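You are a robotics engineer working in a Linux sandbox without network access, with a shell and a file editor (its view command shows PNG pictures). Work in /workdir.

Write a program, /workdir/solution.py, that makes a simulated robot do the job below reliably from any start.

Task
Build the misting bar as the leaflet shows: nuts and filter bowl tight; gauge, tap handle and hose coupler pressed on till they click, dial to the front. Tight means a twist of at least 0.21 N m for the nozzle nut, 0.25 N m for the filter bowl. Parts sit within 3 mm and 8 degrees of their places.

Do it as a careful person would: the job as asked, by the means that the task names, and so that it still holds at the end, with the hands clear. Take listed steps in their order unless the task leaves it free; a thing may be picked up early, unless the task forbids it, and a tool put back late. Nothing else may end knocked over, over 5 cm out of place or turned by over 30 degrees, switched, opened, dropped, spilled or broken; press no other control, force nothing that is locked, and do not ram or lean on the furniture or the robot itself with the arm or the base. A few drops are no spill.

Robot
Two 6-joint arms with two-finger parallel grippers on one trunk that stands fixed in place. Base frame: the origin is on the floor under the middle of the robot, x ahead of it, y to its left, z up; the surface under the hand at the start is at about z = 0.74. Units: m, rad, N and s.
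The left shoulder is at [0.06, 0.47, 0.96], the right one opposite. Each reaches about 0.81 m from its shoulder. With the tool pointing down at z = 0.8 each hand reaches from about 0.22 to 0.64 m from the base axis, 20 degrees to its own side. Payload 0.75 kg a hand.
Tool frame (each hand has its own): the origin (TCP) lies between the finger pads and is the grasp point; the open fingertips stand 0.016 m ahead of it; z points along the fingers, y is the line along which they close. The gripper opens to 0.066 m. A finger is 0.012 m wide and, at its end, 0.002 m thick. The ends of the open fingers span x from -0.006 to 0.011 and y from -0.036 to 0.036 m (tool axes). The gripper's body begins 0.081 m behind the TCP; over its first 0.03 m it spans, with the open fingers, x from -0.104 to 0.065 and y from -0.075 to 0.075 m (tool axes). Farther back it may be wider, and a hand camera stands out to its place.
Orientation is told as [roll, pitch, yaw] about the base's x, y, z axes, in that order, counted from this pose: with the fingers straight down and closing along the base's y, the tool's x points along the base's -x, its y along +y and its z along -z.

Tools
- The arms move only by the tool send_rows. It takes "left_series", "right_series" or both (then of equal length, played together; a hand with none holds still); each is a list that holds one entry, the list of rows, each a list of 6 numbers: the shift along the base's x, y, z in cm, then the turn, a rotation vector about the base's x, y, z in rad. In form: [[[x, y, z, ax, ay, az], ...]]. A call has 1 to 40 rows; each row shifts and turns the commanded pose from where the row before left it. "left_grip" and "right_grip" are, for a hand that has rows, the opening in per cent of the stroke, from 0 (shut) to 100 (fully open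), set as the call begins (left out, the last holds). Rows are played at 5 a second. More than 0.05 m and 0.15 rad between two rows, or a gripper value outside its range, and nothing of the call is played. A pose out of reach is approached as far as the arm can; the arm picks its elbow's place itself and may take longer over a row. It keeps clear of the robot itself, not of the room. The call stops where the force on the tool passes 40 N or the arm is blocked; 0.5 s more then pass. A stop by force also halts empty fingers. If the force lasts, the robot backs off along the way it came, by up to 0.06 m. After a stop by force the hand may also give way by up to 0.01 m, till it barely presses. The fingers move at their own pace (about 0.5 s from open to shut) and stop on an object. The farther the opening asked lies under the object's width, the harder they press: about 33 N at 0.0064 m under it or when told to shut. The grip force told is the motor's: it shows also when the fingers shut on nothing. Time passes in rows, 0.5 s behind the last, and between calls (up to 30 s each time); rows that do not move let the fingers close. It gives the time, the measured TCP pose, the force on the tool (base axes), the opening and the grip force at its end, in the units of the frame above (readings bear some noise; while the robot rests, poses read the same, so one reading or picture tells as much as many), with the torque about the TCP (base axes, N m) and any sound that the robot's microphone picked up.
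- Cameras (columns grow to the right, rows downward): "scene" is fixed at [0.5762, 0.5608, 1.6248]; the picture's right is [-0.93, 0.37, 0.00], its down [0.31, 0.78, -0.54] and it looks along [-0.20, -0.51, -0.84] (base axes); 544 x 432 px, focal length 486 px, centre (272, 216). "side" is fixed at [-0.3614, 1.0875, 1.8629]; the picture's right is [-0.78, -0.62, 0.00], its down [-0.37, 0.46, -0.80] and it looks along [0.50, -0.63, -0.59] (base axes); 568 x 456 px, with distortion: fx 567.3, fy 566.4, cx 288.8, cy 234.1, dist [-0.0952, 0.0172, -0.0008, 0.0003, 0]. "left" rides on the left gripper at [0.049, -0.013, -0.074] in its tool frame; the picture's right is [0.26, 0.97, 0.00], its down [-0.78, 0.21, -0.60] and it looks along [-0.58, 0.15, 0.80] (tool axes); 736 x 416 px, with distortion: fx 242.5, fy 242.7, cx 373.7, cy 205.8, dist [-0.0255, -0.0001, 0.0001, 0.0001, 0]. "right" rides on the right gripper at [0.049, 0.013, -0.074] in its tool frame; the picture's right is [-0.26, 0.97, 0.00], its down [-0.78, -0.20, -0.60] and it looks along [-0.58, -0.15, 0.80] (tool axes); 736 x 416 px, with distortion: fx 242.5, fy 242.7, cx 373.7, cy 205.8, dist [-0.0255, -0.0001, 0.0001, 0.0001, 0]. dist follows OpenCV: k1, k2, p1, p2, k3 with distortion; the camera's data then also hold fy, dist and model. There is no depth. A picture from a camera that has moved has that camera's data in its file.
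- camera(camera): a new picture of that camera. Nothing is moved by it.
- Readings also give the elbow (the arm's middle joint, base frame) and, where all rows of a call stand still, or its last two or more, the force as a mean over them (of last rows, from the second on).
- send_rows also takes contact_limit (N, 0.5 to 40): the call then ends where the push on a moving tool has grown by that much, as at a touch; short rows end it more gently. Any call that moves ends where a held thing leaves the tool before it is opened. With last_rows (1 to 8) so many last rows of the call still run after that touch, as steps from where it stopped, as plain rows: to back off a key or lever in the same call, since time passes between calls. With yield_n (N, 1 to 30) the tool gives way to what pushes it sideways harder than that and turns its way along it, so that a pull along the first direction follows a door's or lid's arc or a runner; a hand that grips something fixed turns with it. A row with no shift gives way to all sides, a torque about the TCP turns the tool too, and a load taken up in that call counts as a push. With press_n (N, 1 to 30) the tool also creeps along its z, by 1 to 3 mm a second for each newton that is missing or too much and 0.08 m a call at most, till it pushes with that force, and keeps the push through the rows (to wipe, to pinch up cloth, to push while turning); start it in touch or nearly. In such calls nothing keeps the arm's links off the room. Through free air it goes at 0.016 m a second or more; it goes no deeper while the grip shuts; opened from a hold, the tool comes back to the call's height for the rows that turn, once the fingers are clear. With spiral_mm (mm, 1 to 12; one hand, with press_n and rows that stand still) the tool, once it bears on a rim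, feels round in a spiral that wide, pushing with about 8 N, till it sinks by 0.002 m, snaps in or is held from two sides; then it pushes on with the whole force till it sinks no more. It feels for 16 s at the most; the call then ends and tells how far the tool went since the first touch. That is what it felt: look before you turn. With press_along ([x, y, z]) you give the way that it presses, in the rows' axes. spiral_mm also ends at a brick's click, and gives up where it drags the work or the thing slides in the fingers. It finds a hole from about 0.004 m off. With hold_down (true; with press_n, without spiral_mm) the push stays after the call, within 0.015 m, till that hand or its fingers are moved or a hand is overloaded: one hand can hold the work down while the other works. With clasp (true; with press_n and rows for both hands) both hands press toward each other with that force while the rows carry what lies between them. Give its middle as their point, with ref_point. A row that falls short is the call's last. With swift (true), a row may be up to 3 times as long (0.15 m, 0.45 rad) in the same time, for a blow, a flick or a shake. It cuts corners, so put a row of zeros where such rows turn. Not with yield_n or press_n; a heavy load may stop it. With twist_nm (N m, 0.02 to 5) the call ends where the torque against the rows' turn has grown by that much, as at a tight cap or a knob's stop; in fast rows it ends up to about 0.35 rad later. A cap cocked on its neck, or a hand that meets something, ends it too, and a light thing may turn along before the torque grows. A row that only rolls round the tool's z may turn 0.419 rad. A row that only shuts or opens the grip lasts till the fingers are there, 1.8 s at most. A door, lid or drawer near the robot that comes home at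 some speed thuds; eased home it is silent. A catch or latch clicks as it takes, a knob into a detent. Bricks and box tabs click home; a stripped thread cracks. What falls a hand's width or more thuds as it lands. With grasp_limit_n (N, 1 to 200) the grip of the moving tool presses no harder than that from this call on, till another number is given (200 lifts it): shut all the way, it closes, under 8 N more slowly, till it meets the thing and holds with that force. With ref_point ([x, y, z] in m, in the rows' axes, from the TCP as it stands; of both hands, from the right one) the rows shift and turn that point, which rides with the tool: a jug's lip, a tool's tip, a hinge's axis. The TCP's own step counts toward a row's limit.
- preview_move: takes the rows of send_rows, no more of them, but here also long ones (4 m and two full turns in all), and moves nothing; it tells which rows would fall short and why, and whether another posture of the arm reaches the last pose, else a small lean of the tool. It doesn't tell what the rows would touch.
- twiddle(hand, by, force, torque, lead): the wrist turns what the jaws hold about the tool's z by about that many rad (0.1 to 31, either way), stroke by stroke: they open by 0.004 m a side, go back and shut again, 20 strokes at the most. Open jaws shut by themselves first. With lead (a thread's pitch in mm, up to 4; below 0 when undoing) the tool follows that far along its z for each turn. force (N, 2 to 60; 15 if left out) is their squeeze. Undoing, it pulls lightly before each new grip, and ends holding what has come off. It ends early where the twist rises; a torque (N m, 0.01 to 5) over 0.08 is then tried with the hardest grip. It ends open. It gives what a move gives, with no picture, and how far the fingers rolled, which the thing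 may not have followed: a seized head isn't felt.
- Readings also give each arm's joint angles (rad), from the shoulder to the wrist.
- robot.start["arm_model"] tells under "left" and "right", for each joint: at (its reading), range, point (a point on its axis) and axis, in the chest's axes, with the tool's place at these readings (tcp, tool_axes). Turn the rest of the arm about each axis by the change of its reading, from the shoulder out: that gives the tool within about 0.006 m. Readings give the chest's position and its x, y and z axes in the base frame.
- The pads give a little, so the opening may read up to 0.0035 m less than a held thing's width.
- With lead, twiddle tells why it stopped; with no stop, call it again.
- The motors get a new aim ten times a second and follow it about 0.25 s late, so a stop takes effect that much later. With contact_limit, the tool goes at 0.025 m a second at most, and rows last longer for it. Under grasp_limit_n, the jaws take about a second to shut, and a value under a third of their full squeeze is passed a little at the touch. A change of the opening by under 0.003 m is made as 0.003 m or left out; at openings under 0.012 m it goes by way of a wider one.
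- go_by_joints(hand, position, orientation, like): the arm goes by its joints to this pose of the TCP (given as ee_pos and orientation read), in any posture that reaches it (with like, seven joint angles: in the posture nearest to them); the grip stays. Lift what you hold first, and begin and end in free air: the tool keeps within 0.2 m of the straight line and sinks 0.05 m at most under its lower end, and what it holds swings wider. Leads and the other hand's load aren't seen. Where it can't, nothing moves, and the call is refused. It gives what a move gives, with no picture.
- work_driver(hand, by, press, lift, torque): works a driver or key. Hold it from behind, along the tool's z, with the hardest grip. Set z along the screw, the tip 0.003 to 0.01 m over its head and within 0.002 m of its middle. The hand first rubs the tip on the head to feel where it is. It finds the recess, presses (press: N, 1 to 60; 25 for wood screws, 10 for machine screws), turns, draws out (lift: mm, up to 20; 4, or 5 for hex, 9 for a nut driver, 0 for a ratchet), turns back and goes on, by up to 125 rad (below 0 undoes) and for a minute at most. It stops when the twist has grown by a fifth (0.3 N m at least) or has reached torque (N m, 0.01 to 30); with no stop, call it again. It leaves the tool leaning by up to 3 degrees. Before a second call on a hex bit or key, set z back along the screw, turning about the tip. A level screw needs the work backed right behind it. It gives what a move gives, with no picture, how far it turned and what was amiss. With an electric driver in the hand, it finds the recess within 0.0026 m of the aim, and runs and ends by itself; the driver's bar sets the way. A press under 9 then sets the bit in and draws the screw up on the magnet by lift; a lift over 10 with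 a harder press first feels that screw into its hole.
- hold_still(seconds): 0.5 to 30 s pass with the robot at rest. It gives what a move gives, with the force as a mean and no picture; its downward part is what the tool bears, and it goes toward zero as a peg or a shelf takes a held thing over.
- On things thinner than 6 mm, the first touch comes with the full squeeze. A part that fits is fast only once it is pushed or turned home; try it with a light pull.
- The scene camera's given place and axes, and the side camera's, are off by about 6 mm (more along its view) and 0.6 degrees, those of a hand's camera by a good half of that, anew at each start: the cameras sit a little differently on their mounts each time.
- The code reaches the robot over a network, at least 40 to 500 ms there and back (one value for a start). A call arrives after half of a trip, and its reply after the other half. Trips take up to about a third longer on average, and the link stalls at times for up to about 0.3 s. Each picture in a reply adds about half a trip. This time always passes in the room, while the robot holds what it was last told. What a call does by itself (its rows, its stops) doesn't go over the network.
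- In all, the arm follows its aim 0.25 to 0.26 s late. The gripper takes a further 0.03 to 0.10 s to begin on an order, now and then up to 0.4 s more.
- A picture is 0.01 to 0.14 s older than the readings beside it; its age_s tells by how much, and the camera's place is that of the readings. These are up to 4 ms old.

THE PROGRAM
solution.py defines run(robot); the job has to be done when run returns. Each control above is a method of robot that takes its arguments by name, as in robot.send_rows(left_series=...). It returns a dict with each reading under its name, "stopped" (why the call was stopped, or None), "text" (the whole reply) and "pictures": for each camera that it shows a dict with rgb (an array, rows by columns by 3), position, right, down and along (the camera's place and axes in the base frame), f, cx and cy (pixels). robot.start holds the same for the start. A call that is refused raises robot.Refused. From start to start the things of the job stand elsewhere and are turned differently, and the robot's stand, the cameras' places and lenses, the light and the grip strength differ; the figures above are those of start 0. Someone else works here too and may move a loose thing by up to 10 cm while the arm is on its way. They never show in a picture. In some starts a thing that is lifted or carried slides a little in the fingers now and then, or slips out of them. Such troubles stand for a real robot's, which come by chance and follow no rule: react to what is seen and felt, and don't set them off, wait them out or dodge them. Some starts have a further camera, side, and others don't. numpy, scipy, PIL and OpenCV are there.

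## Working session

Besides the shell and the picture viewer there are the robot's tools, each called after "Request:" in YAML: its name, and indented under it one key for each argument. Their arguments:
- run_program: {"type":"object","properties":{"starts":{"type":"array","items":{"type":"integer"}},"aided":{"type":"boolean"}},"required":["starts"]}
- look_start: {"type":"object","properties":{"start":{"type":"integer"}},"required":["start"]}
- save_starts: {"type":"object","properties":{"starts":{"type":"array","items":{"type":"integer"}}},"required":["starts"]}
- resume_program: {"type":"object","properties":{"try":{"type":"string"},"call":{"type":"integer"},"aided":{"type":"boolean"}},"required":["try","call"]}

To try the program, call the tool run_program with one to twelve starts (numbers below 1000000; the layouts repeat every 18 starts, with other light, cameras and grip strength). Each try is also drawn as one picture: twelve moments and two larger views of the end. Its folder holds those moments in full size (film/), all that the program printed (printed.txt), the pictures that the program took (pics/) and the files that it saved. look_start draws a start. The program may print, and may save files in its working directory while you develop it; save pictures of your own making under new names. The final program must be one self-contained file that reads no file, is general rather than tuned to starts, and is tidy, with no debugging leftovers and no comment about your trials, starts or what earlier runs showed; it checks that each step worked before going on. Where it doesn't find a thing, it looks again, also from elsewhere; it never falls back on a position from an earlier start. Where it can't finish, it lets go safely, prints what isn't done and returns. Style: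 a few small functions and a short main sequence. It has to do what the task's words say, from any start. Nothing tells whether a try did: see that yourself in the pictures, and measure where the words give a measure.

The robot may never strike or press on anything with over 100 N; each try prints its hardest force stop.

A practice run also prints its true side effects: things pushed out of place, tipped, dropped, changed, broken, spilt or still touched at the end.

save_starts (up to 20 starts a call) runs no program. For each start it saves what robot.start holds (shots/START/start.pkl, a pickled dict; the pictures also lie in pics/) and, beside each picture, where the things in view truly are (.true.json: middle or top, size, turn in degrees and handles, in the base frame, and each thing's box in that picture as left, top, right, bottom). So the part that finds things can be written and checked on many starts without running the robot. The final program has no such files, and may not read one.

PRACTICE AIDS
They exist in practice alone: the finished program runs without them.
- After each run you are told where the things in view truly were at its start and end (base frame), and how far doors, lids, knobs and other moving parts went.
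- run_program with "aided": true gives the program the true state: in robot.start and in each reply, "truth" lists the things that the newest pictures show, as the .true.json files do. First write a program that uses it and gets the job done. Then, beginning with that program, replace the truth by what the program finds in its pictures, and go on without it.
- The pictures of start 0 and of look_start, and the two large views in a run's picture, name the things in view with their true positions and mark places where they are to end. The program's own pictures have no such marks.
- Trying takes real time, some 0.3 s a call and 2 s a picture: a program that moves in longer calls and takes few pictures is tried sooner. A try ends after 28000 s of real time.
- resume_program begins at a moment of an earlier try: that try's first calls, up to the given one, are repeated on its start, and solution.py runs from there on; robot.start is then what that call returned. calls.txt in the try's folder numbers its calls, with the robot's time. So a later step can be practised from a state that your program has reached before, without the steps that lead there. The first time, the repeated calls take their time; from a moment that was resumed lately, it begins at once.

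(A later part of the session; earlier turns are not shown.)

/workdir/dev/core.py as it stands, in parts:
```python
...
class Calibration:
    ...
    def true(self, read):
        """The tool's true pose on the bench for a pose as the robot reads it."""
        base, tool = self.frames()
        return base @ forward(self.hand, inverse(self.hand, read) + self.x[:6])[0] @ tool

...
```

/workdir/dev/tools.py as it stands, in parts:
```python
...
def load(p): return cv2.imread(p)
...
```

```bash
cd /workdir && cat src/e_find.py src/f_move.py src/g_plan.py
```

```text
# ---------------------------------------------------------------- finding parts

def misfit(seen, due, darkest=0.6):
    """From 0 to 1, how unlike the colour due a colour is, whatever the light on it."""
    k = np.clip((seen * due).sum(-1) / ((due * due).sum(-1) + 1), darkest, 1.35)[..., None]
    return 1 - np.exp(-(norm(seen - k * due) / (11 + 0.11 * norm(k * due))) ** 2)


class Patch:
    """A square of a view round a point, to compare with shapes drawn there."""
    SIZE = 45

    def __init__(self, view, centre, radius, scene):
        self.eye = view.C[:3, 3]
        across = unit(np.cross(centre - self.eye, view.C[:3, 0]))
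        self.axes = np.array([across, unit(np.cross(centre - self.eye, across))])
        self.cell = radius / (self.SIZE // 2)
        X = centre + (np.indices((self.SIZE, self.SIZE))[::-1].reshape(2, -1).T * self.cell - radius) @ self.axes
        self.rays, self.seen = unit(X - self.eye), view.sample(view.rgb, view.pixels(X))
        self.free = view.shows(view.pixels(X))
        who, self.far, N = scene.cast(self.eye, self.rays)
        self.plain, self.gains = np.where(who >= 0, misfit(self.seen, shade(scene, who, N), 0.5), 0.8), {}

    def compare(self, shape):
        """How much better the shape explains the pixels, how many it explains, and how many it covers."""
        who, far, N = shape.cast(self.eye, self.rays)
        front = (far < self.far) & self.free
        wrong = misfit(self.seen[front], shade(shape, who[front], N[front]))
        return np.array([(self.plain[front] - wrong).sum(), (1 - wrong).sum(), front.sum()])

    def slide(self, shape, shifts):
        """Roughly how much better the shape explains the pixels at each of these shifts."""
        who, far, _ = shape.cast(self.eye, self.rays)
        total, square = 0, (self.SIZE, self.SIZE)
        for rgb in set(map(tuple, shape.rgb)):
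            if rgb not in self.gains:
                gain = (self.plain - misfit(self.seen, np.array(rgb), 0.45)) * self.free
                self.gains[rgb] = gain.reshape(square).astype(np.float32)
            stencil = ((far < self.far) & (shape.rgb == rgb).all(1)[who]).reshape(square).astype(np.float32)
            total = total + cv2.filter2D(self.gains[rgb], -1, stencil, borderType=cv2.BORDER_CONSTANT)
        return View.sample(total, shifts @ self.axes.T / self.cell + self.SIZE // 2)


def blobs(view, kind, scene):
    """Points on the table under the patches of a kind's colour that the scene does not explain."""
    rgb, eye = view.rgb[::2, ::2], view.C[:3, 3]
    mask = (misfit(rgb, np.array(kind.colour, np.float32), 0.4) < 0.5) & (view.free[::2, ::2] > 0)
    rays = view.rays(np.argwhere(mask)[:, ::-1] * 2.)
    X = eye + rays * (kind.key_height - eye[2]) / np.minimum(rays[:, 2:], -0.01)
    keep = (rays[:, 2] < -0.3) & on_table(X)
    who, _, N = scene.cast(eye, rays[keep])
    keep[keep] = (who >= 0) & (misfit(rgb[mask][keep], shade(scene, who, N), 0.5) > 0.6)
    mask[mask] = keep
    mask = cv2.morphologyEx(mask.astype(np.uint8), cv2.MORPH_OPEN, np.ones((2, 2), np.uint8))
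    _, _, stats, middles = cv2.connectedComponentsWithStats(mask)
    rays = view.rays(middles[1:] * 2 - 1)
    far = (kind.key_height - eye[2]) / np.minimum(rays[:, 2], -0.01)
    area = stats[1:, 4] * (2 * far / view.lens['f']) ** 2
    return [(a, point) for a, point in zip(area, eye + rays * far[:, None]) if a > kind.least_area]


def refine(kind, M, views, scene, prior, spans=(6, 4, 3, 3, 2)):
    """The part's pose fitted to its edges in the views, and the share of them that was met."""
    motion, _, share, _ = align(views, lambda v, m: v.edges(kind.shape.at(m @ M), scene, 0.012),
                                apply(M, kind.middle), prior, spans)
    return motion @ M, share


def nearby(scene, point, reach=0.07):
    """The solids that may show round a point."""
    return Shape([s for s, near in zip(scene.solids, norm(scene.pose[:, :3, 3] - point) < scene.radius + reach) if near])


def on_table(X):
    return (np.abs(X[..., 0] + 0.04) < 0.21) & (np.abs(X[..., 1]) < 0.59)


def ground(X):
    """The height of the mat or the table under points."""
    return np.where((np.abs(X[..., 0] + 0.05) < 0.17) & (np.abs(X[..., 1]) < 0.44), 0, TABLE_Z * MM)


def seeing(views, point, most=4):
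    return sorted((v for v in views if v.shows(v.pixels(point))), key=lambda v: norm(v.C[:3, 3] - point))[:most]


def recognise(kind, point, views, scene):
    """The resting pose near a point in which a part best explains the views: (gain, match, pose)."""
    scene, views, slack = nearby(scene, point), seeing(views, point), 0.7 * kind.extent
    if not views:
        return 0, 0, None
    patches = [Patch(v, point, kind.extent + slack, scene) for v in views]
    steps = np.linspace(-slack, slack, 21)
    places = point + np.stack(np.meshgrid(steps, steps, [0, 3.5 * MM]), -1).reshape(-1, 3)
    places[:, 2] += ground(places) - point[2]
    guesses = []
    for R, height in kind.rests:
        centre = np.r_[point[:2], height]
        shape = kind.shape.at(pose(R, centre - R @ kind.middle))
        gains = sum(patch.slide(shape, places + UP * height - centre) for patch in patches)
        guesses.append((gains.max(), pose(R, places[gains.argmax()] + UP * height - R @ kind.middle)))

    def judged(M):
        gain, good, covered = sum(patch.compare(kind.shape.at(M)) for patch in patches)
        return gain / len(patches) * (patches[0].cell / MM) ** 2, good / (covered + 5), M

    chosen = []
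    for _, M in sorted(guesses, key=lambda entry: -entry[0]):
        if len(chosen) < 4 and all(kind.turn_between(M, other) > 0.5 for other in chosen):
            chosen.append(M)
    ranked = [judged(M) for M in chosen]
    ranked += [judged(refine(kind, M, views, scene, spread(3 * MM, 0.2))[0]) for _, match, M in ranked if match > 0.4]
    return max(ranked, key=lambda entry: entry[0])


def detect(kind, views, scene, wanted=lambda point: True):
    """The parts of a kind that the views show on the table, the clearest first: (gain, match, pose)."""
    found, tried = [], []
    for _, point in sorted((blob for v in views for blob in blobs(v, kind, scene)), key=lambda blob: -blob[0]):
        if wanted(point) and all(norm((point - other)[:2]) > 0.6 * kind.extent for other in tried):
            gain, match, M = recognise(kind, point, views, scene)
            tried.append(point)
            if match > 0.55 and gain > kind.least_gain and on_table(M[:3, 3]):
                found.append((gain, match, M))
                tried.append(apply(M, kind.middle))
    kept = []
    for gain, match, M in sorted(found, key=lambda entry: -entry[0]):
        if all(norm(apply(M, kind.middle) - apply(other[2], kind.middle)) > kind.extent for other in kept):
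            kept.append((gain, match, M))
    return kept


# ---------------------------------------------------------------- moving an arm

REACH = 0.596
PINCH = np.array([3.2, 0, 12]) * MM
PLAY, PLAY_BY_LOAD = np.array([2.2, 2.2, 6.5, 2.3, 2.8, 1.8]) * 1e-3, np.array([0, 0.028, 0, 0, 0, 0])
SAG = np.array([0, 0.044, 0.025, 0.03, 0.03, 0])


def reading(reply, hand):
    roll, pitch, yaw = reply[hand + '_orientation']
    return pose(rz(yaw) @ ry(pitch) @ rx(roll) @ DOWN, reply[hand + '_ee_pos'])


def give(hand, q):
    """How far each joint sags from its aim, and how far it trails it through friction."""
    M, points, axes = forward(hand, q)
    masses = np.array([points[2], points[3], points[3] + 0.1 * M[:3, 2]])
    shares = np.array([[0, 0, 0], [.25, .25, .5], [0, .35, .65], [0, 0, 1], [0, 0, 1], [0, 0, 0]])
    load = (np.cross(shares @ masses - points, -UP) * axes).sum(1)
    return SAG * load, PLAY + PLAY_BY_LOAD * np.abs(load)


def between(A, B, step, turn):
    """Evenly spaced poses after A up to B."""
    d = offset(B, A)
    n = int(max(norm(d[:3]) / step, norm(d[3:]) / turn)) + 1
    return [twist(d * k / n, A[:3, 3]) @ A for k in range(1, n + 1)]


class Arm:
    """One arm with its gripper and camera. Poses given to it are true poses on the bench."""

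    def __init__(self, robot, hand):
        self.robot, self.hand, self.calibration = robot, hand, Calibration(hand)
        self.note(robot.start)
        self.start_afresh()
        self.aim = pose(DOWN, self.aim[:3, 3])

    def note(self, reply):
        self.reply, self.read = reply, reading(reply, self.hand)
        self.width = reply[self.hand + '_grip_width']
        self.force = np.array(reply.get(self.hand + '_mean force', reply[self.hand + '_contact_force']))
        self.torque = np.array(reply[self.hand + '_ft_torque'])

    def start_afresh(self):
        """Takes the commanded pose to be the one that holds the hand where it is."""
        self.goal, self.due, self.trail, self.bias = self.read, inverse(self.hand, self.read), np.zeros(6), np.zeros(6)
        self.aim = forward(self.hand, self.due - give(self.hand, self.due)[0])[0]

    @property
    def pose(self):
        return self.calibration.true(self.read)

    def wrist(self, M):
        """The wrist's place from the shoulder, in the bench's axes."""
        return M[:3, 3] - HAND * M[:3, 2] - apply(self.calibration.frames()[0], shoulder(self.hand))

    def strain(self, M):
        """How awkward a tool pose is for the arm; infinite where it cannot take it."""
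        q, reach = self.calibration.joints(M), norm(self.wrist(M))
        room = np.minimum(q - JOINT_LOW, JOINT_HIGH - q).min()
        if reach > REACH or room < 0:
            return np.inf
        return (max(reach - 0.56, 0) / 0.03) ** 2 + (max(0.3 - room, 0) / 0.2) ** 2 + 0.3 * q[3] ** 2 + 0.05 * q[5] ** 2

    def within_reach(self, M):
        """The pose, drawn level toward the shoulder as far as needed."""
        w = self.wrist(M)
        most = np.sqrt(max(REACH ** 2 - w[2] ** 2, 0.01))
        return shifted(M, np.r_[w[:2] * min(most / norm(w[:2]) - 1, 0), 0])

    def rows_to(self, target, last):
        """Rows to a pose as the robot reads it, allowing for the joints' sag and friction."""
        self.goal, start, rows = target, forward(self.hand, self.due)[0], []
        way = [start] + between(start, twist(self.bias, target[:3, 3]) @ target, 0.035, 0.125)
        if last and norm(offset(way[-1], way[-2])[:3]) > 12 * MM:
            way[-1:-1] = [twist(offset(way[-1], way[-2]) * t, way[-2][:3, 3]) @ way[-2] for t in (0.55, 0.85)]
        for M in way[1:]:
            q = inverse(self.hand, M)
            sag, play = give(self.hand, q)
            moves = ((q - self.due) * self.trail >= 0) | (np.abs(q - self.due) > 0.2 * play)
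            self.trail = np.where(moves, np.sign(q - self.due) * play, self.trail)
            self.due = np.where(moves, q, self.due)
            for aim in between(self.aim, forward(self.hand, self.due - sag + self.trail)[0], 0.049, 0.148):
                d = offset(aim, self.aim).round(4)
                self.aim = twist(d, self.aim[:3, 3]) @ self.aim
                rows.append([float(v) for v in np.r_[(d[:3] * 100).round(2), d[3:]]])
        return rows

    def move(self, *poses, opening=None, rest=0, **options):
        """Goes through the poses; tells whether it did so without being stopped."""
        rows = sum((self.rows_to(self.calibration.read(M), M is poses[-1]) for M in poses), []) + [[0.] * 6] * rest
        if opening is not None:
            options[self.hand + '_grip'] = float(np.clip(opening / STROKE * 100, 0, 100))
        for first in range(0, len(rows), 40):
            self.note(self.robot.send_rows(**{self.hand + '_series': [rows[first:first + 40]]}, **options))
            if self.reply['stopped'] or 'now the measured one' in self.reply['text']:
                self.start_afresh()
                return False
        return True

    def trim(self, gain=0.6, height=True):
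        """Makes later aims allow for what the hand now misses its pose by."""
        self.bias = self.bias + gain * offset(self.goal, self.read) * [1, 1, height, .6, .6, .6]

    def error(self, M, point=PINCH):
        now = self.pose
        return np.r_[apply(M, point) - apply(now, point), rotvec(M[:3, :3] @ now[:3, :3].T)]

    def settle(self, M, within=1.2 * MM, tries=5):
        """Goes to a pose in free air and corrects the aim till the hand is there."""
        for _ in range(tries):
            if not self.move(M):
                return False
            d = self.error(M)
            self.trim()
            if norm(d[:3] * [1, 1, 0.6]) < within and norm(d[3:]) < 0.02:
                break
        return True

    def travel(self, M, height=0.14, **options):
        """Goes up, across and down to a pose."""
        ends = [self.within_reach(shifted(P, UP * max(height - P[2, 3], 0))) for P in (self.pose, M)]
        q0, q1 = (self.calibration.joints(P) for P in ends)
        n = int(max(norm(ends[1][:3, 3] - ends[0][:3, 3]) / 0.03, np.abs(q1 - q0).max() / 0.1)) + 2
        across = [self.within_reach(pose(self.calibration.true(forward(self.hand, q0 + t * (q1 - q0))[0])[:3, :3],
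                                         (1 - t) * ends[0][:3, 3] + t * ends[1][:3, 3])) for t in np.linspace(0, 1, n)]
        return self.move(*across, M, rest=1, **options)

    def grip(self, opening, **options):
        return self.move(opening=opening, rest=2, **options)

    def picture(self):
        return self.robot.camera(camera=self.hand)['pictures'][self.hand]

    def look(self, scene, others=None, picture=None):
        """A view from the hand's camera, placed on the bench."""
        view = View(picture or self.picture(), np.eye(4))
        view.hide_fingers(self.calibration.mount, self.width)
        view.placed = self.calibration.place(view, self.read, scene, others)
        return view

    def viewpoint(self, point, distance, heading, tilt):
        """The tool pose that has a point in clear view, from a heading and with a forward tilt."""
        R = rz(heading) @ ry(-tilt) @ DOWN
        sight = unit(np.array([-0.24, 0.08 * SIDE[self.hand], 0.96]))
        return pose(R, point - R @ (sight * distance + self.calibration.mount[:3, 3]))


# ---------------------------------------------------------------- choosing grasps

def grasp(height, lean, yaw=0.):
    """The tool's pose on a part: pinching its axis at a height (mm), leaning about the closing line."""
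    R = rz(yaw) @ ry(-lean) @ DOWN
    return pose(R, UP * height * MM - R @ PINCH)


def clearance(M, opening, obstacles):
    """How far the hand keeps from the obstacles; its bulk counts as nearer than the fingertips."""
    tips = np.concatenate(both_fingers(FINGER_TIP, opening))
    bulk = np.concatenate(both_fingers(FINGER_ROOT, opening) + [PALM])
    return min(obstacles.distance(apply(M, tips), 8 * MM), obstacles.distance(apply(M, bulk), 14 * MM) - 6 * MM)


def hand_cost(arm, M, opening, obstacles, way):
    """The cost of the hand's coming to a pose from a point that lies `way` off it."""
    cost = arm.strain(M) + 0.5 * arm.strain(shifted(M, way)) + 1.5 * angle(M[:3, 2], -UP) ** 2
    if cost == np.inf or M[2, 2] > -0.4:
        return np.inf
    room = min(clearance(shifted(M, t * way), opening, obstacles) for t in (0, 0.5))
    return cost + ((8 * MM - room) / (3 * MM)) ** 2 if room > 0.5 * MM else np.inf
```

```bash
cd /workdir && cat dev/ex.py solution.py dev/dv.py dev/rig.py dev/build.py dev/tools.py tmp/v.py tmp/l.py
```

```text
from dv import *
TBL=table(); BAR=manifold((ORANGE,BLUE,ORANGE,BLUE)); S=TBL+BAR; W={'D':np.eye(4)}
def fmt(a,k=1e3,n=1): return '['+' '.join(f'{v*k:.{n}f}' for v in np.ravel(a))+']'
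LOG=None
def log(*a):
    global LOG
    if LOG is None: LOG=open('notes.txt','w')
    print(*a,file=LOG,flush=True)
def survey(arm,S=S):
    s=SIDE[arm.hand]; shots=[]
    for (x,y),heading,tilt in(((-.05,.12),-.5,-.15),((-.12,.33),.6,-.1),((.03,.35),-.6,.1),((-.06,.42),-1.3,0),((-.06,.3),1.4,0)):
        M=arm.within_reach(arm.viewpoint(np.array([x,y*s,0]),0.27,heading*s,tilt)); arm.travel(M,opening=STROKE)
        shots.append((arm.picture(),arm.read,arm.width))
        if len(shots)==1: arm.look(S,picture=shots[0][0])
    cal=arm.calibration=Calibration(arm.hand); cal.mount=find_mount([(p,w) for p,_,w in shots],arm.hand); Vs=[]
    for p,read,w in shots:
        V=View(p,np.eye(4)); V.hide_fingers(cal.mount,w); V.placed=cal.place(V,read,S); Vs.append(V)
    log('survey',arm.hand,[round(V.share,2) for V in Vs],np.degrees(cal.x[:6]).round(1))
    return Vs
def state(arm,tag='',P=None):
    r=arm.reply; M=arm.pose; P=arm.calibration.true(arm.goal) if P is None else P
    log(arm.robot.n,tag,'err',fmt(arm.error(P)),'z %.1f'%(apply(M,PINCH)[2]*1e3),'w %.1f'%(arm.width*1e3),'gf %.0f'%r[arm.hand+'_grip_force'],'F',fmt(arm.force,1),'T',fmt(arm.torque,1,2),extra(r))
def extra(r):
    keep=[l for l in r['text'].split('\n') if not l.startswith(('clock','left_','right_','chest','left joints','right joints','stops so far','taken'))]
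    return ' | '.join(keep)[:400]
def save(arm,name='cal'): pickle.dump({k:v for k,v in vars(arm).items() if k not in('robot','reply')},open(f'{name}_{arm.hand}_{arm.robot.n}.pkl','wb'))
def snap(V,name,pts=(),s=2,roi=None): cv2.imwrite(f'v{name}.png',draw(V,pts,s,roi))
def spins(n=24): return [pose(rz(a)) for a in np.arange(n)*2*np.pi/n]
def in_hand(arm,kind,G,V,scene):
    M0=V.C@inv(arm.calibration.mount)@inv(G)
    M,share=refine(kind,M0,[V],scene,spread(2*MM,0.12),(8,6,4,3,2))
    return inv(M)@V.C@inv(arm.calibration.mount),M,share
KINDS={k.name:k for k in(STRAINER,*NOZZLES.values(),NUT,RING,SCREEN,BOWL,GAUGE,HANDLE,COUPLER)}
def restore(robot,d,hands=('left','right')):
    arms=[]
    for h in SIDE:
        a=Arm(robot,h); fs=sorted(glob.glob(f'/workdir/runs/{d}/cal_{h}_*.pkl'),key=lambda f:int(f[:-4].split('_')[-1]))
        if fs: vars(a).update(pickle.load(open(fs[-1],'rb')))
        arms.append(a)
    return (*arms,[[KINDS[n],M] for n,M in pickle.load(open(f'/workdir/runs/{d}/parts.pkl','rb'))])
def store(L,R,parts): save(L); save(R); pickle.dump([(k.name,M) for k,M in parts],open('parts.pkl','wb'))
def scene(parts,but=None):
    s=TBL+BAR.at(W['D'])
    for p in parts:
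        if p is not but: s=s+p[0].shape.at(p[1])
    return s
def lower(arm,P,steps=(12,6,3,0),tag='down',limit=5):
    for h in steps:
        arm.move(shifted(P,UP*h*MM),rest=2); state(arm,tag+' %g'%h)
        if arm.force[2]>limit: return False
        arm.trim(0.5,h>=10)
    return True
def held(arm,kind,G,sc,name):
    V=arm.look(TBL+BAR.at(W['D'])); Tl=V.C@inv(arm.calibration.mount); M0=Tl@inv(G); Rt=np.kron(np.eye(2),Tl[:3,:3])
    M,share=refine(kind,M0,[V],sc,Rt@spread([1.5*MM,.7*MM,1.5*MM],[.015,.05,.03])@Rt.T,(8,6,4,3,2))
    G1=inv(M)@Tl; log('in hand',round(V.share,2),round(share,2),fmt(offset(inv(G1),inv(G))),'at',fmt(M[:3,3]),'axis',fmt(M[:2,2])); snap(V,name,[V.edges(kind.shape.at(M),sc,0.012)[0]])
    return G1
def seen(arm,kind,M,sc,name,sd=3*MM):
    V=arm.look(TBL+BAR.at(W['D'])); M1,share=refine(kind,M,[V],sc,spread([1*MM,1*MM,sd],0.03),(8,6,4,3,2)); log('seen',round(share,2),fmt(M1[:3,3]),fmt(M1[:2,2])); snap(V,name,[V.edges(kind.shape.at(M1),sc,0.012)[0]]); return M1
def plan(arm,kind,M,goal,height,op,ob,leans=(0,15,30,45),op2=None):
    opts=[]
    for lean in np.radians(leans):
        G=grasp(height,lean)
        a=min(((hand_cost(arm,M@s@G,op,ob,-0.04*(M@s@G)[:3,2]),n) for n,s in enumerate(spins())))
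        b=min(((hand_cost(arm,shifted(goal@s@G,UP*0.002),op2 or op,ob,UP*0.03),n) for n,s in enumerate(spins())))
        opts.append((a[0]+b[0],lean,spins()[a[1]],spins()[b[1]]))
    cost,lean,s0,s1=min(opts,key=lambda o:o[0]); log('plan',kind.name,[round(float(o[0]),1) for o in opts])
    return M@s0,grasp(height,lean),goal@s1
def pick(arm,kind,M,G,op,sc,name,**kw):
    P=M@G; arm.travel(shifted(P,-0.04*P[:3,2]),opening=op); state(arm,'pre'); V=arm.look(TBL+BAR.at(W['D']))
    M2,share=refine(kind,M,[V],sc,spread([2*MM,2*MM,.7*MM],[.01,.01,.05 if kind.symmetry else 1e-3])); log('refined',round(V.share,2),round(share,2),fmt(offset(M2,M))); snap(V,name,[V.edges(kind.shape.at(M2),sc,0.012)[0]])
    P=M2@G; arm.settle(shifted(P,-0.015*P[:3,2])); state(arm,'near'); arm.settle(P,tries=2); state(arm,'at'); arm.grip(0,**kw); state(arm,'shut')
    return inv(M2)@arm.pose
def yaw_of(M): return np.arctan2(-M[0,1],M[1,1])
def around(c,z,yaw,lean=0):
    return pose(p=np.r_[c[:2],z])@grasp(0,lean,yaw)
def arc(c,z0,z1,y0,y1,lean=0):
    n=int(abs(y1-y0)/0.12)+1
    return [around(c,z0+(z1-z0)*t,y0+(y1-y0)*t,lean) for t in np.arange(1,n+1)/n]
def relocate(arm,others=None,name=None):
    V=View(arm.picture(),arm.calibration.camera(arm.read)[0]); V.hide_fingers(arm.calibration.mount,arm.width); D=W['D']
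    centre=apply(D,[0,np.clip(apply(inv(D),arm.pose[:3,3])[1],-.2,.2),0.03])
    m,_,share,met=align([V],lambda v,m:v.edges(BAR.at(m@D),TBL+(others and others.at(m@D))),centre,spread([5*MM,5*MM,.01*MM],[1e-5,1e-5,.03]),(16,10,6,4,3,3))
    if share>0.5: W['D']=D=m@D
    ok=arm.calibration.place(V,arm.read,TBL+BAR.at(D),others and others.at(D))
    log('bar',round(share,2),met,round(V.share,2),fmt(D[:2,3]),'yaw %.1f'%(rotvec(D[:3,:3])[2]*1e3))
    return V
def fit(V,kind,M,sc,name=None,sd=3*MM):
    M1,share=refine(kind,M,[V],sc,spread([.3*MM,.3*MM,sd],0.01),(8,6,4,3,2)); log('fit',round(share,2),fmt(apply(inv(W['D']),M1[:3,3])))
    if name: snap(V,name,[V.edges(kind.shape.at(M1),sc,0.012)[0]])
    return M1
def screw(arm,kind,c0,foot,height,op,others,ya,yb,lean=0,goal_t=0.36,n=20,press=4*MM,sign=1):
    tot=0; y0=yaw_of(arm.pose); c=apply(W['D'],c0)
    for i in range(n):
        z=foot+height*MM; dz=(y0-yb)/6.28*0.002
        arm.move(around(c,z-press,y0,lean),rest=2); state(arm,'press')
        ok=arm.move(*arc(c,z-press,z-press-dz,y0,yb,lean),rest=2,twist_nm=0.14); y=yaw_of(arm.pose); tot+=(y0-y)%6.283; state(arm,'turn %.2f'%tot)
        done=False
        if not ok:
            z=apply(arm.pose,PINCH)[2]
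            while y>yb-0.3 and not done and arm.width>op-0.016:
                y-=0.12; tot+=.12; arm.move(around(c,z-press,y,lean),rest=2); state(arm,'  step %.2f'%tot); done=arm.torque[2]>goal_t
        if arm.width<op-0.017: return
        arm.move(around(c,z,y,lean),rest=1,opening=op); state(arm,'open'); y0=ya
        if done: break
        arm.move(*arc(c,z,z,y,y0,lean),rest=1); state(arm,'back'); arm.trim()
        V=relocate(arm,others); c=apply(W['D'],c0); foot=fit(V,kind,W['D']@pose(p=c0+UP*(foot-dz)),TBL+(BAR+others).at(W['D']),f't{i}')[2,3]
        arm.settle(around(c,foot+height*MM,y0,lean),tries=3); arm.grip(0,grasp_limit_n=200); state(arm,'grip')
    V=relocate(arm,others); fit(V,kind,W['D']@pose(p=c0+UP*foot),TBL+(BAR+others).at(W['D']),'tz')
import sys; sys.path.insert(0,'/workdir/dev')
from ex import *
def run(robot):
    robot=Logged(robot); L,R,parts=restore(robot,'017_start4'); R.bias[:]=np.array([-1.8,-2.5,-11.5,-2,27,-30])*1e-3
    for p in parts:
        if p[0] is BOWL: p[1]=pose(p=np.array([0,FILTER_Y,51.5])*MM)
    relocate(R); 
    for kind,y,z,h,op,n in ((GAUGE,GAUGE_Y,54.6,42.5,0.056,'g'),(COUPLER,SPIGOT_Y,62.4,14,0.044,'c')):
        p=[p for p in parts if p[0] is kind][0]; M=p[1]; sc=scene(parts,p); goal=W['D']@pose(p=np.array([0,y,z])*MM)
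        if kind is GAUGE: G=grasp(h,0)
        else: M,G,goal=plan(R,kind,M,goal,h,op,sc+BEHIND,(0,))
        G=pick(R,kind,M,G,op,sc,n+'a'); R.move(shifted(R.pose,UP*0.03))
        R.travel(shifted(goal@G,UP*0.02),height=0.18); state(R,'over'); R.settle(shifted(goal@G,UP*0.015)); G=held(R,kind,G,sc,n+'b')
        lower(R,goal@G,(10,5,2,0,-2,-4,-6,-8,-10,-12,-14,-16,-18,-20,-22,-24,-26,-28,-30,-32),limit=27); held(R,kind,G,sc,n+'c'); M=R.pose@inv(G)
        R.move(R.pose,opening=op,rest=2); R.move(shifted(R.pose,UP*0.05)); p[1]=seen(R,kind,M,sc,n+'d',8*MM)
    store(L,R,parts)
import os,sys,pickle,glob,time
exec(open('/workdir/dev/build.py').read())
from core import *
from rig import readlog,Logged
from tools import sheet,up
np.set_printoptions(precision=4,suppress=True,linewidth=190)
def reading(r,h):
    a=r[h+'_orientation']; return pose(rz(a[2])@ry(a[1])@rx(a[0])@DOWN,r[h+'_ee_pos'])
def pic(p): return dict(p,rgb=cv2.imread(p['file'])[...,::-1])
def benchpose(r):
    m=[t for t in r['truth'] if t['name']=='misting manifold'][0]
    return pose(rz(np.radians(m['yaw']+90)),(m['centre'][0],m['centre'][1],0.748))
def draw(V,pts=(),s=2,roi=None,mask=False,flip=True):
    im=np.clip(V.rgb[...,::-1],0,255).astype(np.uint8).copy()
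    if mask: im[V.free==0]=im[V.free==0]//2+np.array([60,0,60],np.uint8)
    im=cv2.resize(im,None,fx=s,fy=s,interpolation=cv2.INTER_CUBIC)
    for X,col in zip(pts,[(0,255,0),(0,0,255),(255,0,255),(0,255,255),(255,255,0)]*9):
        for p in V.pixels(X): cv2.circle(im,tuple(np.round(((p+.5)*s-.5)*8).astype(int).tolist()),7,col,-1,cv2.LINE_AA,3)
    if roi is not None:
        x,y,r=roi; im=cv2.getRectSubPix(im,(int(2*r*s),int(2*r*s)),(float(np.clip(x,0,735)*s),float(np.clip(y,0,415)*s)))
    return cv2.rotate(im,cv2.ROTATE_180) if flip else im
"""Development harness: logging wrapper and plain moves."""
import pickle, numpy as np, time
from kin import *
np.set_printoptions(precision=4,suppress=True,linewidth=170)
def strip(r):
    r=dict(r); r['pictures']={c:{k:v for k,v in p.items() if k!='rgb'} for c,p in r.get('pictures',{}).items()}; return r
class Logged:
    def __init__(s,robot):
        s._r=robot; s.start=robot.start; s.Refused=robot.Refused; s._f=open('log.pkl','wb'); s.n=0
        s._put('start',{},robot.start)
    def _put(s,name,kw,r): pickle.dump((name,kw,strip(r)),s._f); s._f.flush()
    def __getattr__(s,name):
        f=getattr(s._r,name)
        def g(**kw):
            r=f(**kw); s.n+=1; s._put(name,kw,r); return r
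        return g
def readlog(d):
    import glob
    out=[]; f=open(d+'/log.pkl','rb')
    while True:
        try: out.append(pickle.load(f))
        except Exception: break
    files={c:sorted(glob.glob(d+f'/pics/*_{c}.png'),key=lambda p:int(p.split('/')[-1].split('_')[0])) for c in('left','right','scene','side')}
    for n,kw,r in out:
        for c,p in r['pictures'].items(): p['file']=files[c].pop(0) if files[c] else None
    return out
class Plain:
    def __init__(s,robot):
        s.r=robot; s.cmd={h:pose(robot.start,h) for h in SIDE}; s.last=robot.start
    def rows(s,h,M,step=0.03,turn=0.12):
        d=M[:3,3]-s.cmd[h][:3,3]; w=lg(M[:3,:3]@s.cmd[h][:3,:3].T)
        n=max(1,int(np.ceil(max(np.linalg.norm(d)/step,np.linalg.norm(w)/turn))))
        return [list(d/n*100)+list(w/n)]*n
    def move(s,h,M,step=0.03,turn=0.12,rest=0,grip=None,**k):
        rows=s.rows(h,M,step,turn)+[[0]*6]*rest
        if grip is not None: k[h+'_grip']=grip
        for i in range(0,len(rows),40):
            r=s.r.send_rows(**{h+'_series':[rows[i:i+40]]},**k)
        s.cmd[h]=M; s.last=r
        return r
    def pic(s,h): return s.r.camera(camera=h)['pictures'][h]
def tool(p,yaw=0,tilt=0,roll=0):
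    return T(Rz(yaw)@Ry(-tilt)@Rx(roll)@R0,p)
import glob
src=''.join(open(f).read() for f in sorted(glob.glob('/workdir/src/[a-z]_*.py')))
open('/workdir/dev/core.py','w').write(src)
import cv2, numpy as np, json, pickle, glob, os
def load(p): return cv2.imread(p)
def up(im,s,interp=cv2.INTER_CUBIC): return cv2.resize(im,None,fx=s,fy=s,interpolation=interp)
def sheet(ims,cols,labels=None):
    h=max(i.shape[0] for i in ims); w=max(i.shape[1] for i in ims)
    rows=(len(ims)+cols-1)//cols
    out=np.zeros((rows*h,cols*w,3),np.uint8)
    for k,i in enumerate(ims):
        y,x=(k//cols)*h,(k%cols)*w
        out[y:y+i.shape[0],x:x+i.shape[1]]=i
        if labels is not None:
            cv2.putText(out,str(labels[k]),(x+4,y+16),cv2.FONT_HERSHEY_SIMPLEX,0.5,(0,0,0),3)
            cv2.putText(out,str(labels[k]),(x+4,y+16),cv2.FONT_HERSHEY_SIMPLEX,0.5,(0,255,255),1)
    return out
import sys; sys.path.insert(0,'/workdir/dev')
from tools import *
d=sys.argv[1]; names=sys.argv[2].split(','); w=int(sys.argv[3]) if len(sys.argv)>3 else 500; cols=int(sys.argv[4]) if len(sys.argv)>4 else 3
ims=[load(f'/workdir/runs/{d}/v{n}.png') for n in names]
def crop(i):
    H,W=i.shape[:2]; return cv2.getRectSubPix(i,(w,min(w,H)),(W/2,H*.56)) if w<W else cv2.resize(i,None,fx=.5,fy=.5,interpolation=cv2.INTER_AREA)
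cv2.imwrite('/workdir/tmp/a.png',sheet([crop(i) for i in ims],cols,names))
import sys; sys.path.insert(0,'/workdir/dev')
from dv import *
d=sys.argv[1]; h=sys.argv[2]; a,b=int(sys.argv[3]),int(sys.argv[4])
Lg=readlog('/workdir/runs/'+d); acc=np.zeros(3)
for i,(n,kw,r) in enumerate(Lg):
    rows=np.array(kw[h+'_series'][0]) if h+'_series' in kw else np.zeros((0,6)); acc+=rows[:,:3].sum(0)*10
    if a<=i<=b and 'clock' in r: print(i,n[:4],len(rows),(rows.sum(0)*[10,10,10,1,1,1]).round(2),{k:v for k,v in kw.items() if 'series' not in k},'t',r.get('clock'),'pos',(np.array(r[h+'_ee_pos'])*1e3).round(1),'q',np.delete(r[h+'_joint angles'],2),'F',r[h+'_contact_force'],r['stopped'] or '')
```

```bash
cd /workdir && cat runs/019_start4/notes.txt | cut -c1-260 | tail -70; ls runs/019_start4; cat runs/019_start4/printed.txt | tail; python - <<'E'
import json,glob
d=json.load(open(sorted(glob.glob('/workdir/shots/4/pics/*scene*.true.json')+glob.glob('/workdir/shots/4/*scene*.true.json'))[0]))
for t in (d if isinstance(d,list) else d.get('things',d)): print(t)
E
```

```text
bar 0.83 413 0.86 [-1.4 -0.1] yaw -8.1
2 pre err [-1.3 0.4 -1.3 23.6 -13.9 -0.1] z 87.5 w 55.7 gf 0 F [0.0 -0.7 0.6] T [-0.03 0.12 0.01] 
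refined 0.7 0.74 [-0.5 0.1 0.5 0.0 9.9 -3.7]
6 near err [-0.5 -1.0 0.1 10.8 -7.7 -0.7] z 61.5 w 55.7 gf 0 F [3.2 0.4 -2.0] T [-0.01 -0.04 0.03] 
8 at err [1.7 0.9 0.5 4.9 -7.7 3.2] z 46.1 w 55.7 gf 0 F [0.2 -0.5 0.9] T [0.00 0.09 -0.03] 
9 shut err [1.4 1.0 0.6 4.9 -7.7 2.2] z 46.0 w 40.3 gf 30 F [-0.4 -0.0 4.3] T [-0.09 0.03 0.04] 
11 over err [-0.3 -0.3 -1.5 4.0 4.0 -10.1] z 118.0 w 40.3 gf 31 F [0.5 0.8 0.6] T [-0.08 0.04 0.03] 
in hand 0.65 0.77 [0.6 -0.9 0.3 -5.3 15.6 12.9] at [-3.0 -106.4 67.7] axis [17.1 -2.7]
16 down 10 err [-0.2 -0.4 0.4 2.5 2.2 -2.2] z 106.4 w 40.3 gf 31 F [0.8 0.6 0.8] T [0.00 0.07 -0.02] 
17 down 5 err [-0.2 -0.5 -0.9 2.3 0.1 -2.5] z 102.7 w 40.3 gf 31 F [0.5 0.4 0.9] T [-0.04 0.04 0.00] 
18 down 2 err [-0.4 -0.4 -1.1 3.4 2.0 -2.7] z 99.9 w 40.3 gf 31 F [0.8 0.6 0.7] T [-0.01 0.06 -0.01] 
19 down 0 err [-0.1 2.2 3.0 1.0 -2.0 3.8] z 93.7 w 40.3 gf 31 F [1.1 0.9 0.7] T [-0.08 0.05 0.01] 
20 down -2 err [-0.2 2.2 1.1 1.0 -2.0 3.8] z 93.6 w 40.3 gf 31 F [-3.6 -3.9 -0.4] T [-0.12 0.05 0.03] 
21 down -4 err [0.0 2.2 0.5 2.7 -4.1 7.8] z 92.2 w 40.3 gf 31 F [-5.0 -6.6 1.1] T [-0.20 0.09 0.01] 
22 down -6 err [-0.5 1.9 0.8 7.9 -1.5 2.6] z 89.9 w 40.3 gf 31 F [-5.2 -6.1 2.2] T [-0.22 0.16 0.01] 
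23 down -8 err [-0.3 1.8 2.0 6.0 1.6 2.3] z 86.8 w 40.3 gf 31 F [-1.9 -4.1 1.9] T [-0.12 -0.07 -0.01] 
24 down -10 err [-0.6 1.9 0.8 6.0 1.6 2.2] z 85.9 w 40.3 gf 31 F [-3.4 -6.0 4.9] T [-0.28 0.05 0.02] 
25 down -12 err [-0.8 2.0 -1.1 3.9 -0.3 3.3] z 85.8 w 40.3 gf 31 F [-3.9 -6.8 7.5] T [-0.43 0.14 0.03] 
26 down -14 err [-1.0 1.9 -2.7 3.9 -0.3 3.3] z 85.4 w 40.3 gf 31 F [-5.1 -7.5 10.3] T [-0.52 0.16 0.02] 
27 down -16 err [-1.0 1.7 -3.3 3.8 -2.3 3.2] z 84.0 w 40.3 gf 31 F [-8.1 -10.0 13.5] T [-0.58 0.00 0.01] heard: snap
28 down -18 err [-1.0 1.5 -5.2 3.8 -2.3 3.2] z 83.9 w 40.3 gf 31 F [-7.6 -9.6 15.9] T [-0.70 0.19 0.06] 
29 down -20 err [-1.2 1.3 -6.9 2.9 -0.3 3.2] z 83.6 w 40.3 gf 31 F [-8.6 -11.1 20.5] T [-0.66 0.20 0.07] 
30 down -22 err [-1.2 1.2 -8.9 1.0 0.8 3.1] z 83.6 w 40.3 gf 31 F [-10.3 -12.7 22.2] T [-0.68 0.23 0.11] 
31 down -24 err [-0.8 0.2 -10.3 -4.8 5.2 1.9] z 83.0 w 40.3 gf 31 F [-9.2 -12.4 23.0] T [-0.57 0.18 0.07] 
32 down -26 err [-0.9 0.1 -12.2 -5.7 7.2 1.8] z 82.9 w 40.3 gf 31 F [-8.9 -11.9 23.4] T [-0.57 0.14 0.08] 
33 down -28 err [-0.9 -0.1 -14.0 -5.8 7.2 1.8] z 82.7 w 40.3 gf 31 F [-10.1 -13.1 23.9] T [-0.46 0.26 0.06] 
34 down -30 err [-1.0 -0.1 -16.0 -5.7 9.2 2.8] z 82.7 w 40.3 gf 31 F [-11.3 -13.9 27.9] T [-0.47 0.21 0.08] 
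in hand 0.57 0.78 [0.9 -0.0 -1.5 -0.1 13.1 -1.9] at [-2.6 -104.9 42.1] axis [4.1 -6.0]
seen 0.83 [-2.3 -104.9 42.1] [-1.0 -9.2]
plan hose coupler [0.0]
39 pre err [4.3 -9.9 0.4 -16.6 9.2 -7.4] z 54.6 w 44.2 gf 0 F [1.3 0.1 1.1] T [-0.04 0.07 0.03] 
refined 0.89 0.62 [0.3 -0.0 -0.1 -2.1 -0.4 0.0]
45 near err [1.2 0.8 -0.7 -4.0 -2.1 -3.7] z 30.5 w 44.2 gf 0 F [-0.2 0.5 -1.9] T [0.01 -0.06 0.00] 
46 at err [-0.8 -0.9 -0.3 -3.4 2.1 -2.7] z 15.2 w 44.2 gf 0 F [-1.1 -0.4 2.6] T [-0.01 0.10 -0.03] 
47 shut err [-0.8 -0.8 0.1 2.6 1.4 -1.7] z 14.8 w 26.4 gf 31 F [-1.8 -0.6 1.1] T [0.01 -0.01 -0.04] 
49 over err [1.7 -2.5 -0.3 -6.0 1.8 -6.7] z 96.7 w 26.4 gf 31 F [0.4 0.5 0.9] T [-0.01 0.00 0.00] 
in hand 0.73 0.35 [0.3 0.2 0.3 6.8 1.1 0.0] at [-3.8 -214.4 75.7] axis [-2.8 4.0]
55 down 10 err [-0.0 -0.6 -1.1 2.8 3.1 -0.2] z 87.7 w 26.4 gf 31 F [0.7 0.5 1.1] T [-0.04 0.10 -0.01] 
56 down 5 err [0.5 1.7 -1.6 -3.0 -1.1 -2.5] z 83.2 w 26.4 gf 31 F [0.7 0.5 1.3] T [-0.07 0.05 0.05] 
57 down 2 err [0.3 1.3 -1.0 1.2 3.3 -0.8] z 79.7 w 26.4 gf 31 F [0.8 0.3 1.2] T [-0.04 0.05 0.01] 
58 down 0 err [-0.3 -0.8 -0.9 -4.2 -1.5 0.3] z 77.5 w 26.4 gf 31 F [-2.8 -1.4 0.5] T [0.01 -0.06 0.02] 
59 down -2 err [-0.0 0.9 -0.6 2.8 1.9 1.0] z 75.3 w 26.4 gf 31 F [0.8 0.2 0.8] T [-0.02 0.08 -0.04] 
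60 down -4 err [-0.1 0.4 -1.7 -3.4 1.1 1.9] z 74.3 w 26.4 gf 32 F [1.0 -0.5 2.1] T [-0.08 0.05 0.03] 
61 down -6 err [-0.3 0.2 -2.6 -3.9 1.9 1.8] z 73.2 w 26.4 gf 31 F [1.3 0.1 1.8] T [-0.06 0.05 0.04] 
62 down -8 err [-0.2 0.2 -2.6 -3.6 1.0 3.7] z 71.2 w 26.4 gf 31 F [1.6 -0.3 1.2] T [-0.06 0.04 -0.03] 
63 down -10 err [-0.4 0.4 -0.7 6.1 1.3 -3.5] z 67.4 w 26.4 gf 30 F [0.9 0.1 1.5] T [0.00 0.06 0.00] 
64 down -12 err [-0.2 -0.1 -1.4 1.6 -0.9 0.5] z 66.0 w 26.4 gf 31 F [1.1 -0.5 1.6] T [-0.05 0.01 0.04] 
65 down -14 err [-0.4 0.1 -1.8 1.5 -1.0 1.4] z 64.4 w 26.4 gf 31 F [0.8 -1.0 1.6] T [-0.09 0.04 0.00] 
66 down -16 err [-0.5 -0.2 -1.5 -0.3 -1.9 1.3] z 62.1 w 26.4 gf 31 F [1.1 -0.9 1.2] T [-0.11 0.02 0.01] 
67 down -18 err [-0.4 -0.0 -1.9 -1.3 -0.1 1.1] z 60.5 w 26.4 gf 31 F [1.3 -0.1 1.6] T [-0.07 0.07 -0.01] 
68 down -20 err [-0.9 -0.1 -3.6 -2.6 2.5 -1.0] z 60.2 w 26.4 gf 31 F [0.1 -0.8 8.7] T [-0.14 0.18 -0.04] 
69 down -22 err [-1.3 -0.3 -5.4 -1.7 5.2 0.9] z 60.0 w 26.4 gf 31 F [-0.9 -1.4 13.6] T [-0.11 0.09 0.00] 
70 down -24 err [-1.4 -0.3 -7.4 -1.7 5.2 0.9] z 60.0 w 26.4 gf 31 F [-1.6 -1.4 13.8] T [-0.17 0.18 -0.01] 
71 down -26 err [-1.6 -0.3 -9.2 -2.6 7.0 0.8] z 59.8 w 26.4 gf 31 F [-2.8 -2.5 17.7] T [-0.18 0.21 0.02] 
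72 down -28 err [-1.7 -0.4 -11.1 -5.8 13.3 2.6] z 59.7 w 26.4 gf 31 F [-2.2 -3.0 20.1] T [-0.14 0.24 0.02] 
73 down -30 err [-1.6 -0.4 -13.1 -9.2 11.4 -2.4] z 59.7 w 26.4 gf 31 F [-3.6 -3.7 19.6] T [-0.13 0.02 0.05] 
74 down -32 err [-1.7 -0.4 -15.1 -9.3 11.5 2.6] z 59.7 w 26.4 gf 31 F [-3.0 -3.0 21.8] T [-0.11 0.22 0.02] 
in hand 0.63 0.42 [0.9 0.3 -0.2 -2.4 35.8 0.4] at [-3.0 -215.0 45.9] axis [21.3 7.0]
seen 0.56 [-2.6 -215.1 43.7] [13.8 -1.7]
cal_left_78.pkl
cal_right_78.pkl
calls.txt
film
film.png
log.pkl
notes.txt
parts.pkl
pics
printed.txt
solution.py
vca.png
vcb.png
vcc.png
vcd.png
vga.png
vgb.png
vgc.png
vgd.png
{'name': 'misting manifold', 'centre': [0.445, -0.03, 0.78], 'size': [0.48, 0.08, 0.064], 'yaw': -90.0, 'tilt': 0, 'foot_top_z': [0.748, 0.812], 'box': [207, 144, 334, 282]}
{'name': 'tip strainer', 'centre': [0.31, 0.409, 0.762], 'size': [0.019, 0.019, 0.028], 'yaw': 147.0, 'tilt': 0, 'foot_top_z': [0.748, 0.776], 'box': [214, 360, 225, 374]}
{'name': 'misting nozzle', 'centre': [0.269, 0.406, 0.76], 'size': [0.019, 0.019, 0.025], 'yaw': 122.0, 'tilt': 0, 'foot_top_z': [0.748, 0.773], 'box': [233, 372, 243, 383]}
{'name': 'tip strainer', 'centre': [0.296, 0.283, 0.762], 'size': [0.019, 0.019, 0.028], 'yaw': -10.0, 'tilt': 0, 'foot_top_z': [0.748, 0.776], 'box': [255, 317, 265, 331]}
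{'name': 'misting nozzle', 'centre': [0.276, 0.359, 0.76], 'size': [0.019, 0.019, 0.025], 'yaw': 93.0, 'tilt': 0, 'foot_top_z': [0.748, 0.773], 'box': [244, 352, 253, 363]}
{'name': 'tip strainer', 'centre': [0.296, 0.33, 0.762], 'size': [0.019, 0.019, 0.028], 'yaw': -10.0, 'tilt': 0, 'foot_top_z': [0.748, 0.776], 'box': [243, 334, 252, 347]}
{'name': 'misting nozzle', 'centre': [0.535, 0.313, 0.76], 'size': [0.019, 0.019, 0.025], 'yaw': -36.0, 'tilt': 0, 'foot_top_z': [0.748, 0.773], 'box': [156, 282, 165, 292]}
{'name': 'tip strainer', 'centre': [0.329, 0.223, 0.762], 'size': [0.019, 0.019, 0.028], 'yaw': 79.0, 'tilt': 0, 'foot_top_z': [0.748, 0.776], 'box': [257, 291, 266, 304]}
{'name': 'misting nozzle', 'centre': [0.536, 0.203, 0.76], 'size': [0.019, 0.019, 0.025], 'yaw': -18.0, 'tilt': 0, 'foot_top_z': [0.748, 0.773], 'box': [186, 249, 194, 259]}
{'name': 'sealing ring', 'centre': [0.415, -0.33, 0.759], 'size': [0.053, 0.053, 0.004], 'yaw': -90.0, 'tilt': 0, 'foot_top_z': [0.757, 0.761], 'box': [331, 141, 351, 154]}
{'name': 'filter screen', 'centre': [0.454, -0.396, 0.775], 'size': [0.026, 0.026, 0.054], 'yaw': -80.0, 'tilt': 0, 'foot_top_z': [0.748, 0.802], 'box': [334, 116, 344, 136]}
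{'name': 'nozzle nut', 'centre': [0.273, 0.212, 0.761], 'size': [0.03, 0.03, 0.026], 'yaw': 58.0, 'tilt': 0, 'foot_top_z': [0.748, 0.774], 'box': [279, 297, 295, 315]}
{'name': 'nozzle nut', 'centre': [0.38, 0.372, 0.761], 'size': [0.03, 0.03, 0.026], 'yaw': -90.0, 'tilt': 0, 'foot_top_z': [0.748, 0.774], 'box': [194, 329, 210, 348]}
{'name': 'nozzle nut', 'centre': [0.44, 0.372, 0.761], 'size': [0.03, 0.03, 0.026], 'yaw': -90.0, 'tilt': 0, 'foot_top_z': [0.748, 0.774], 'box': [170, 316, 187, 335]}
{'name': 'nozzle nut', 'centre': [0.5, 0.372, 0.761], 'size': [0.03, 0.03, 0.026], 'yaw': -90.0, 'tilt': 0, 'foot_top_z': [0.748, 0.774], 'box': [147, 304, 164, 323]}
{'name': 'filter bowl', 'centre': [0.318, -0.261, 0.776], 'size': [0.052, 0.052, 0.057], 'yaw': -177.0, 'tilt': 0, 'foot_top_z': [0.748, 0.805], 'box': [352, 155, 373, 184]}
```

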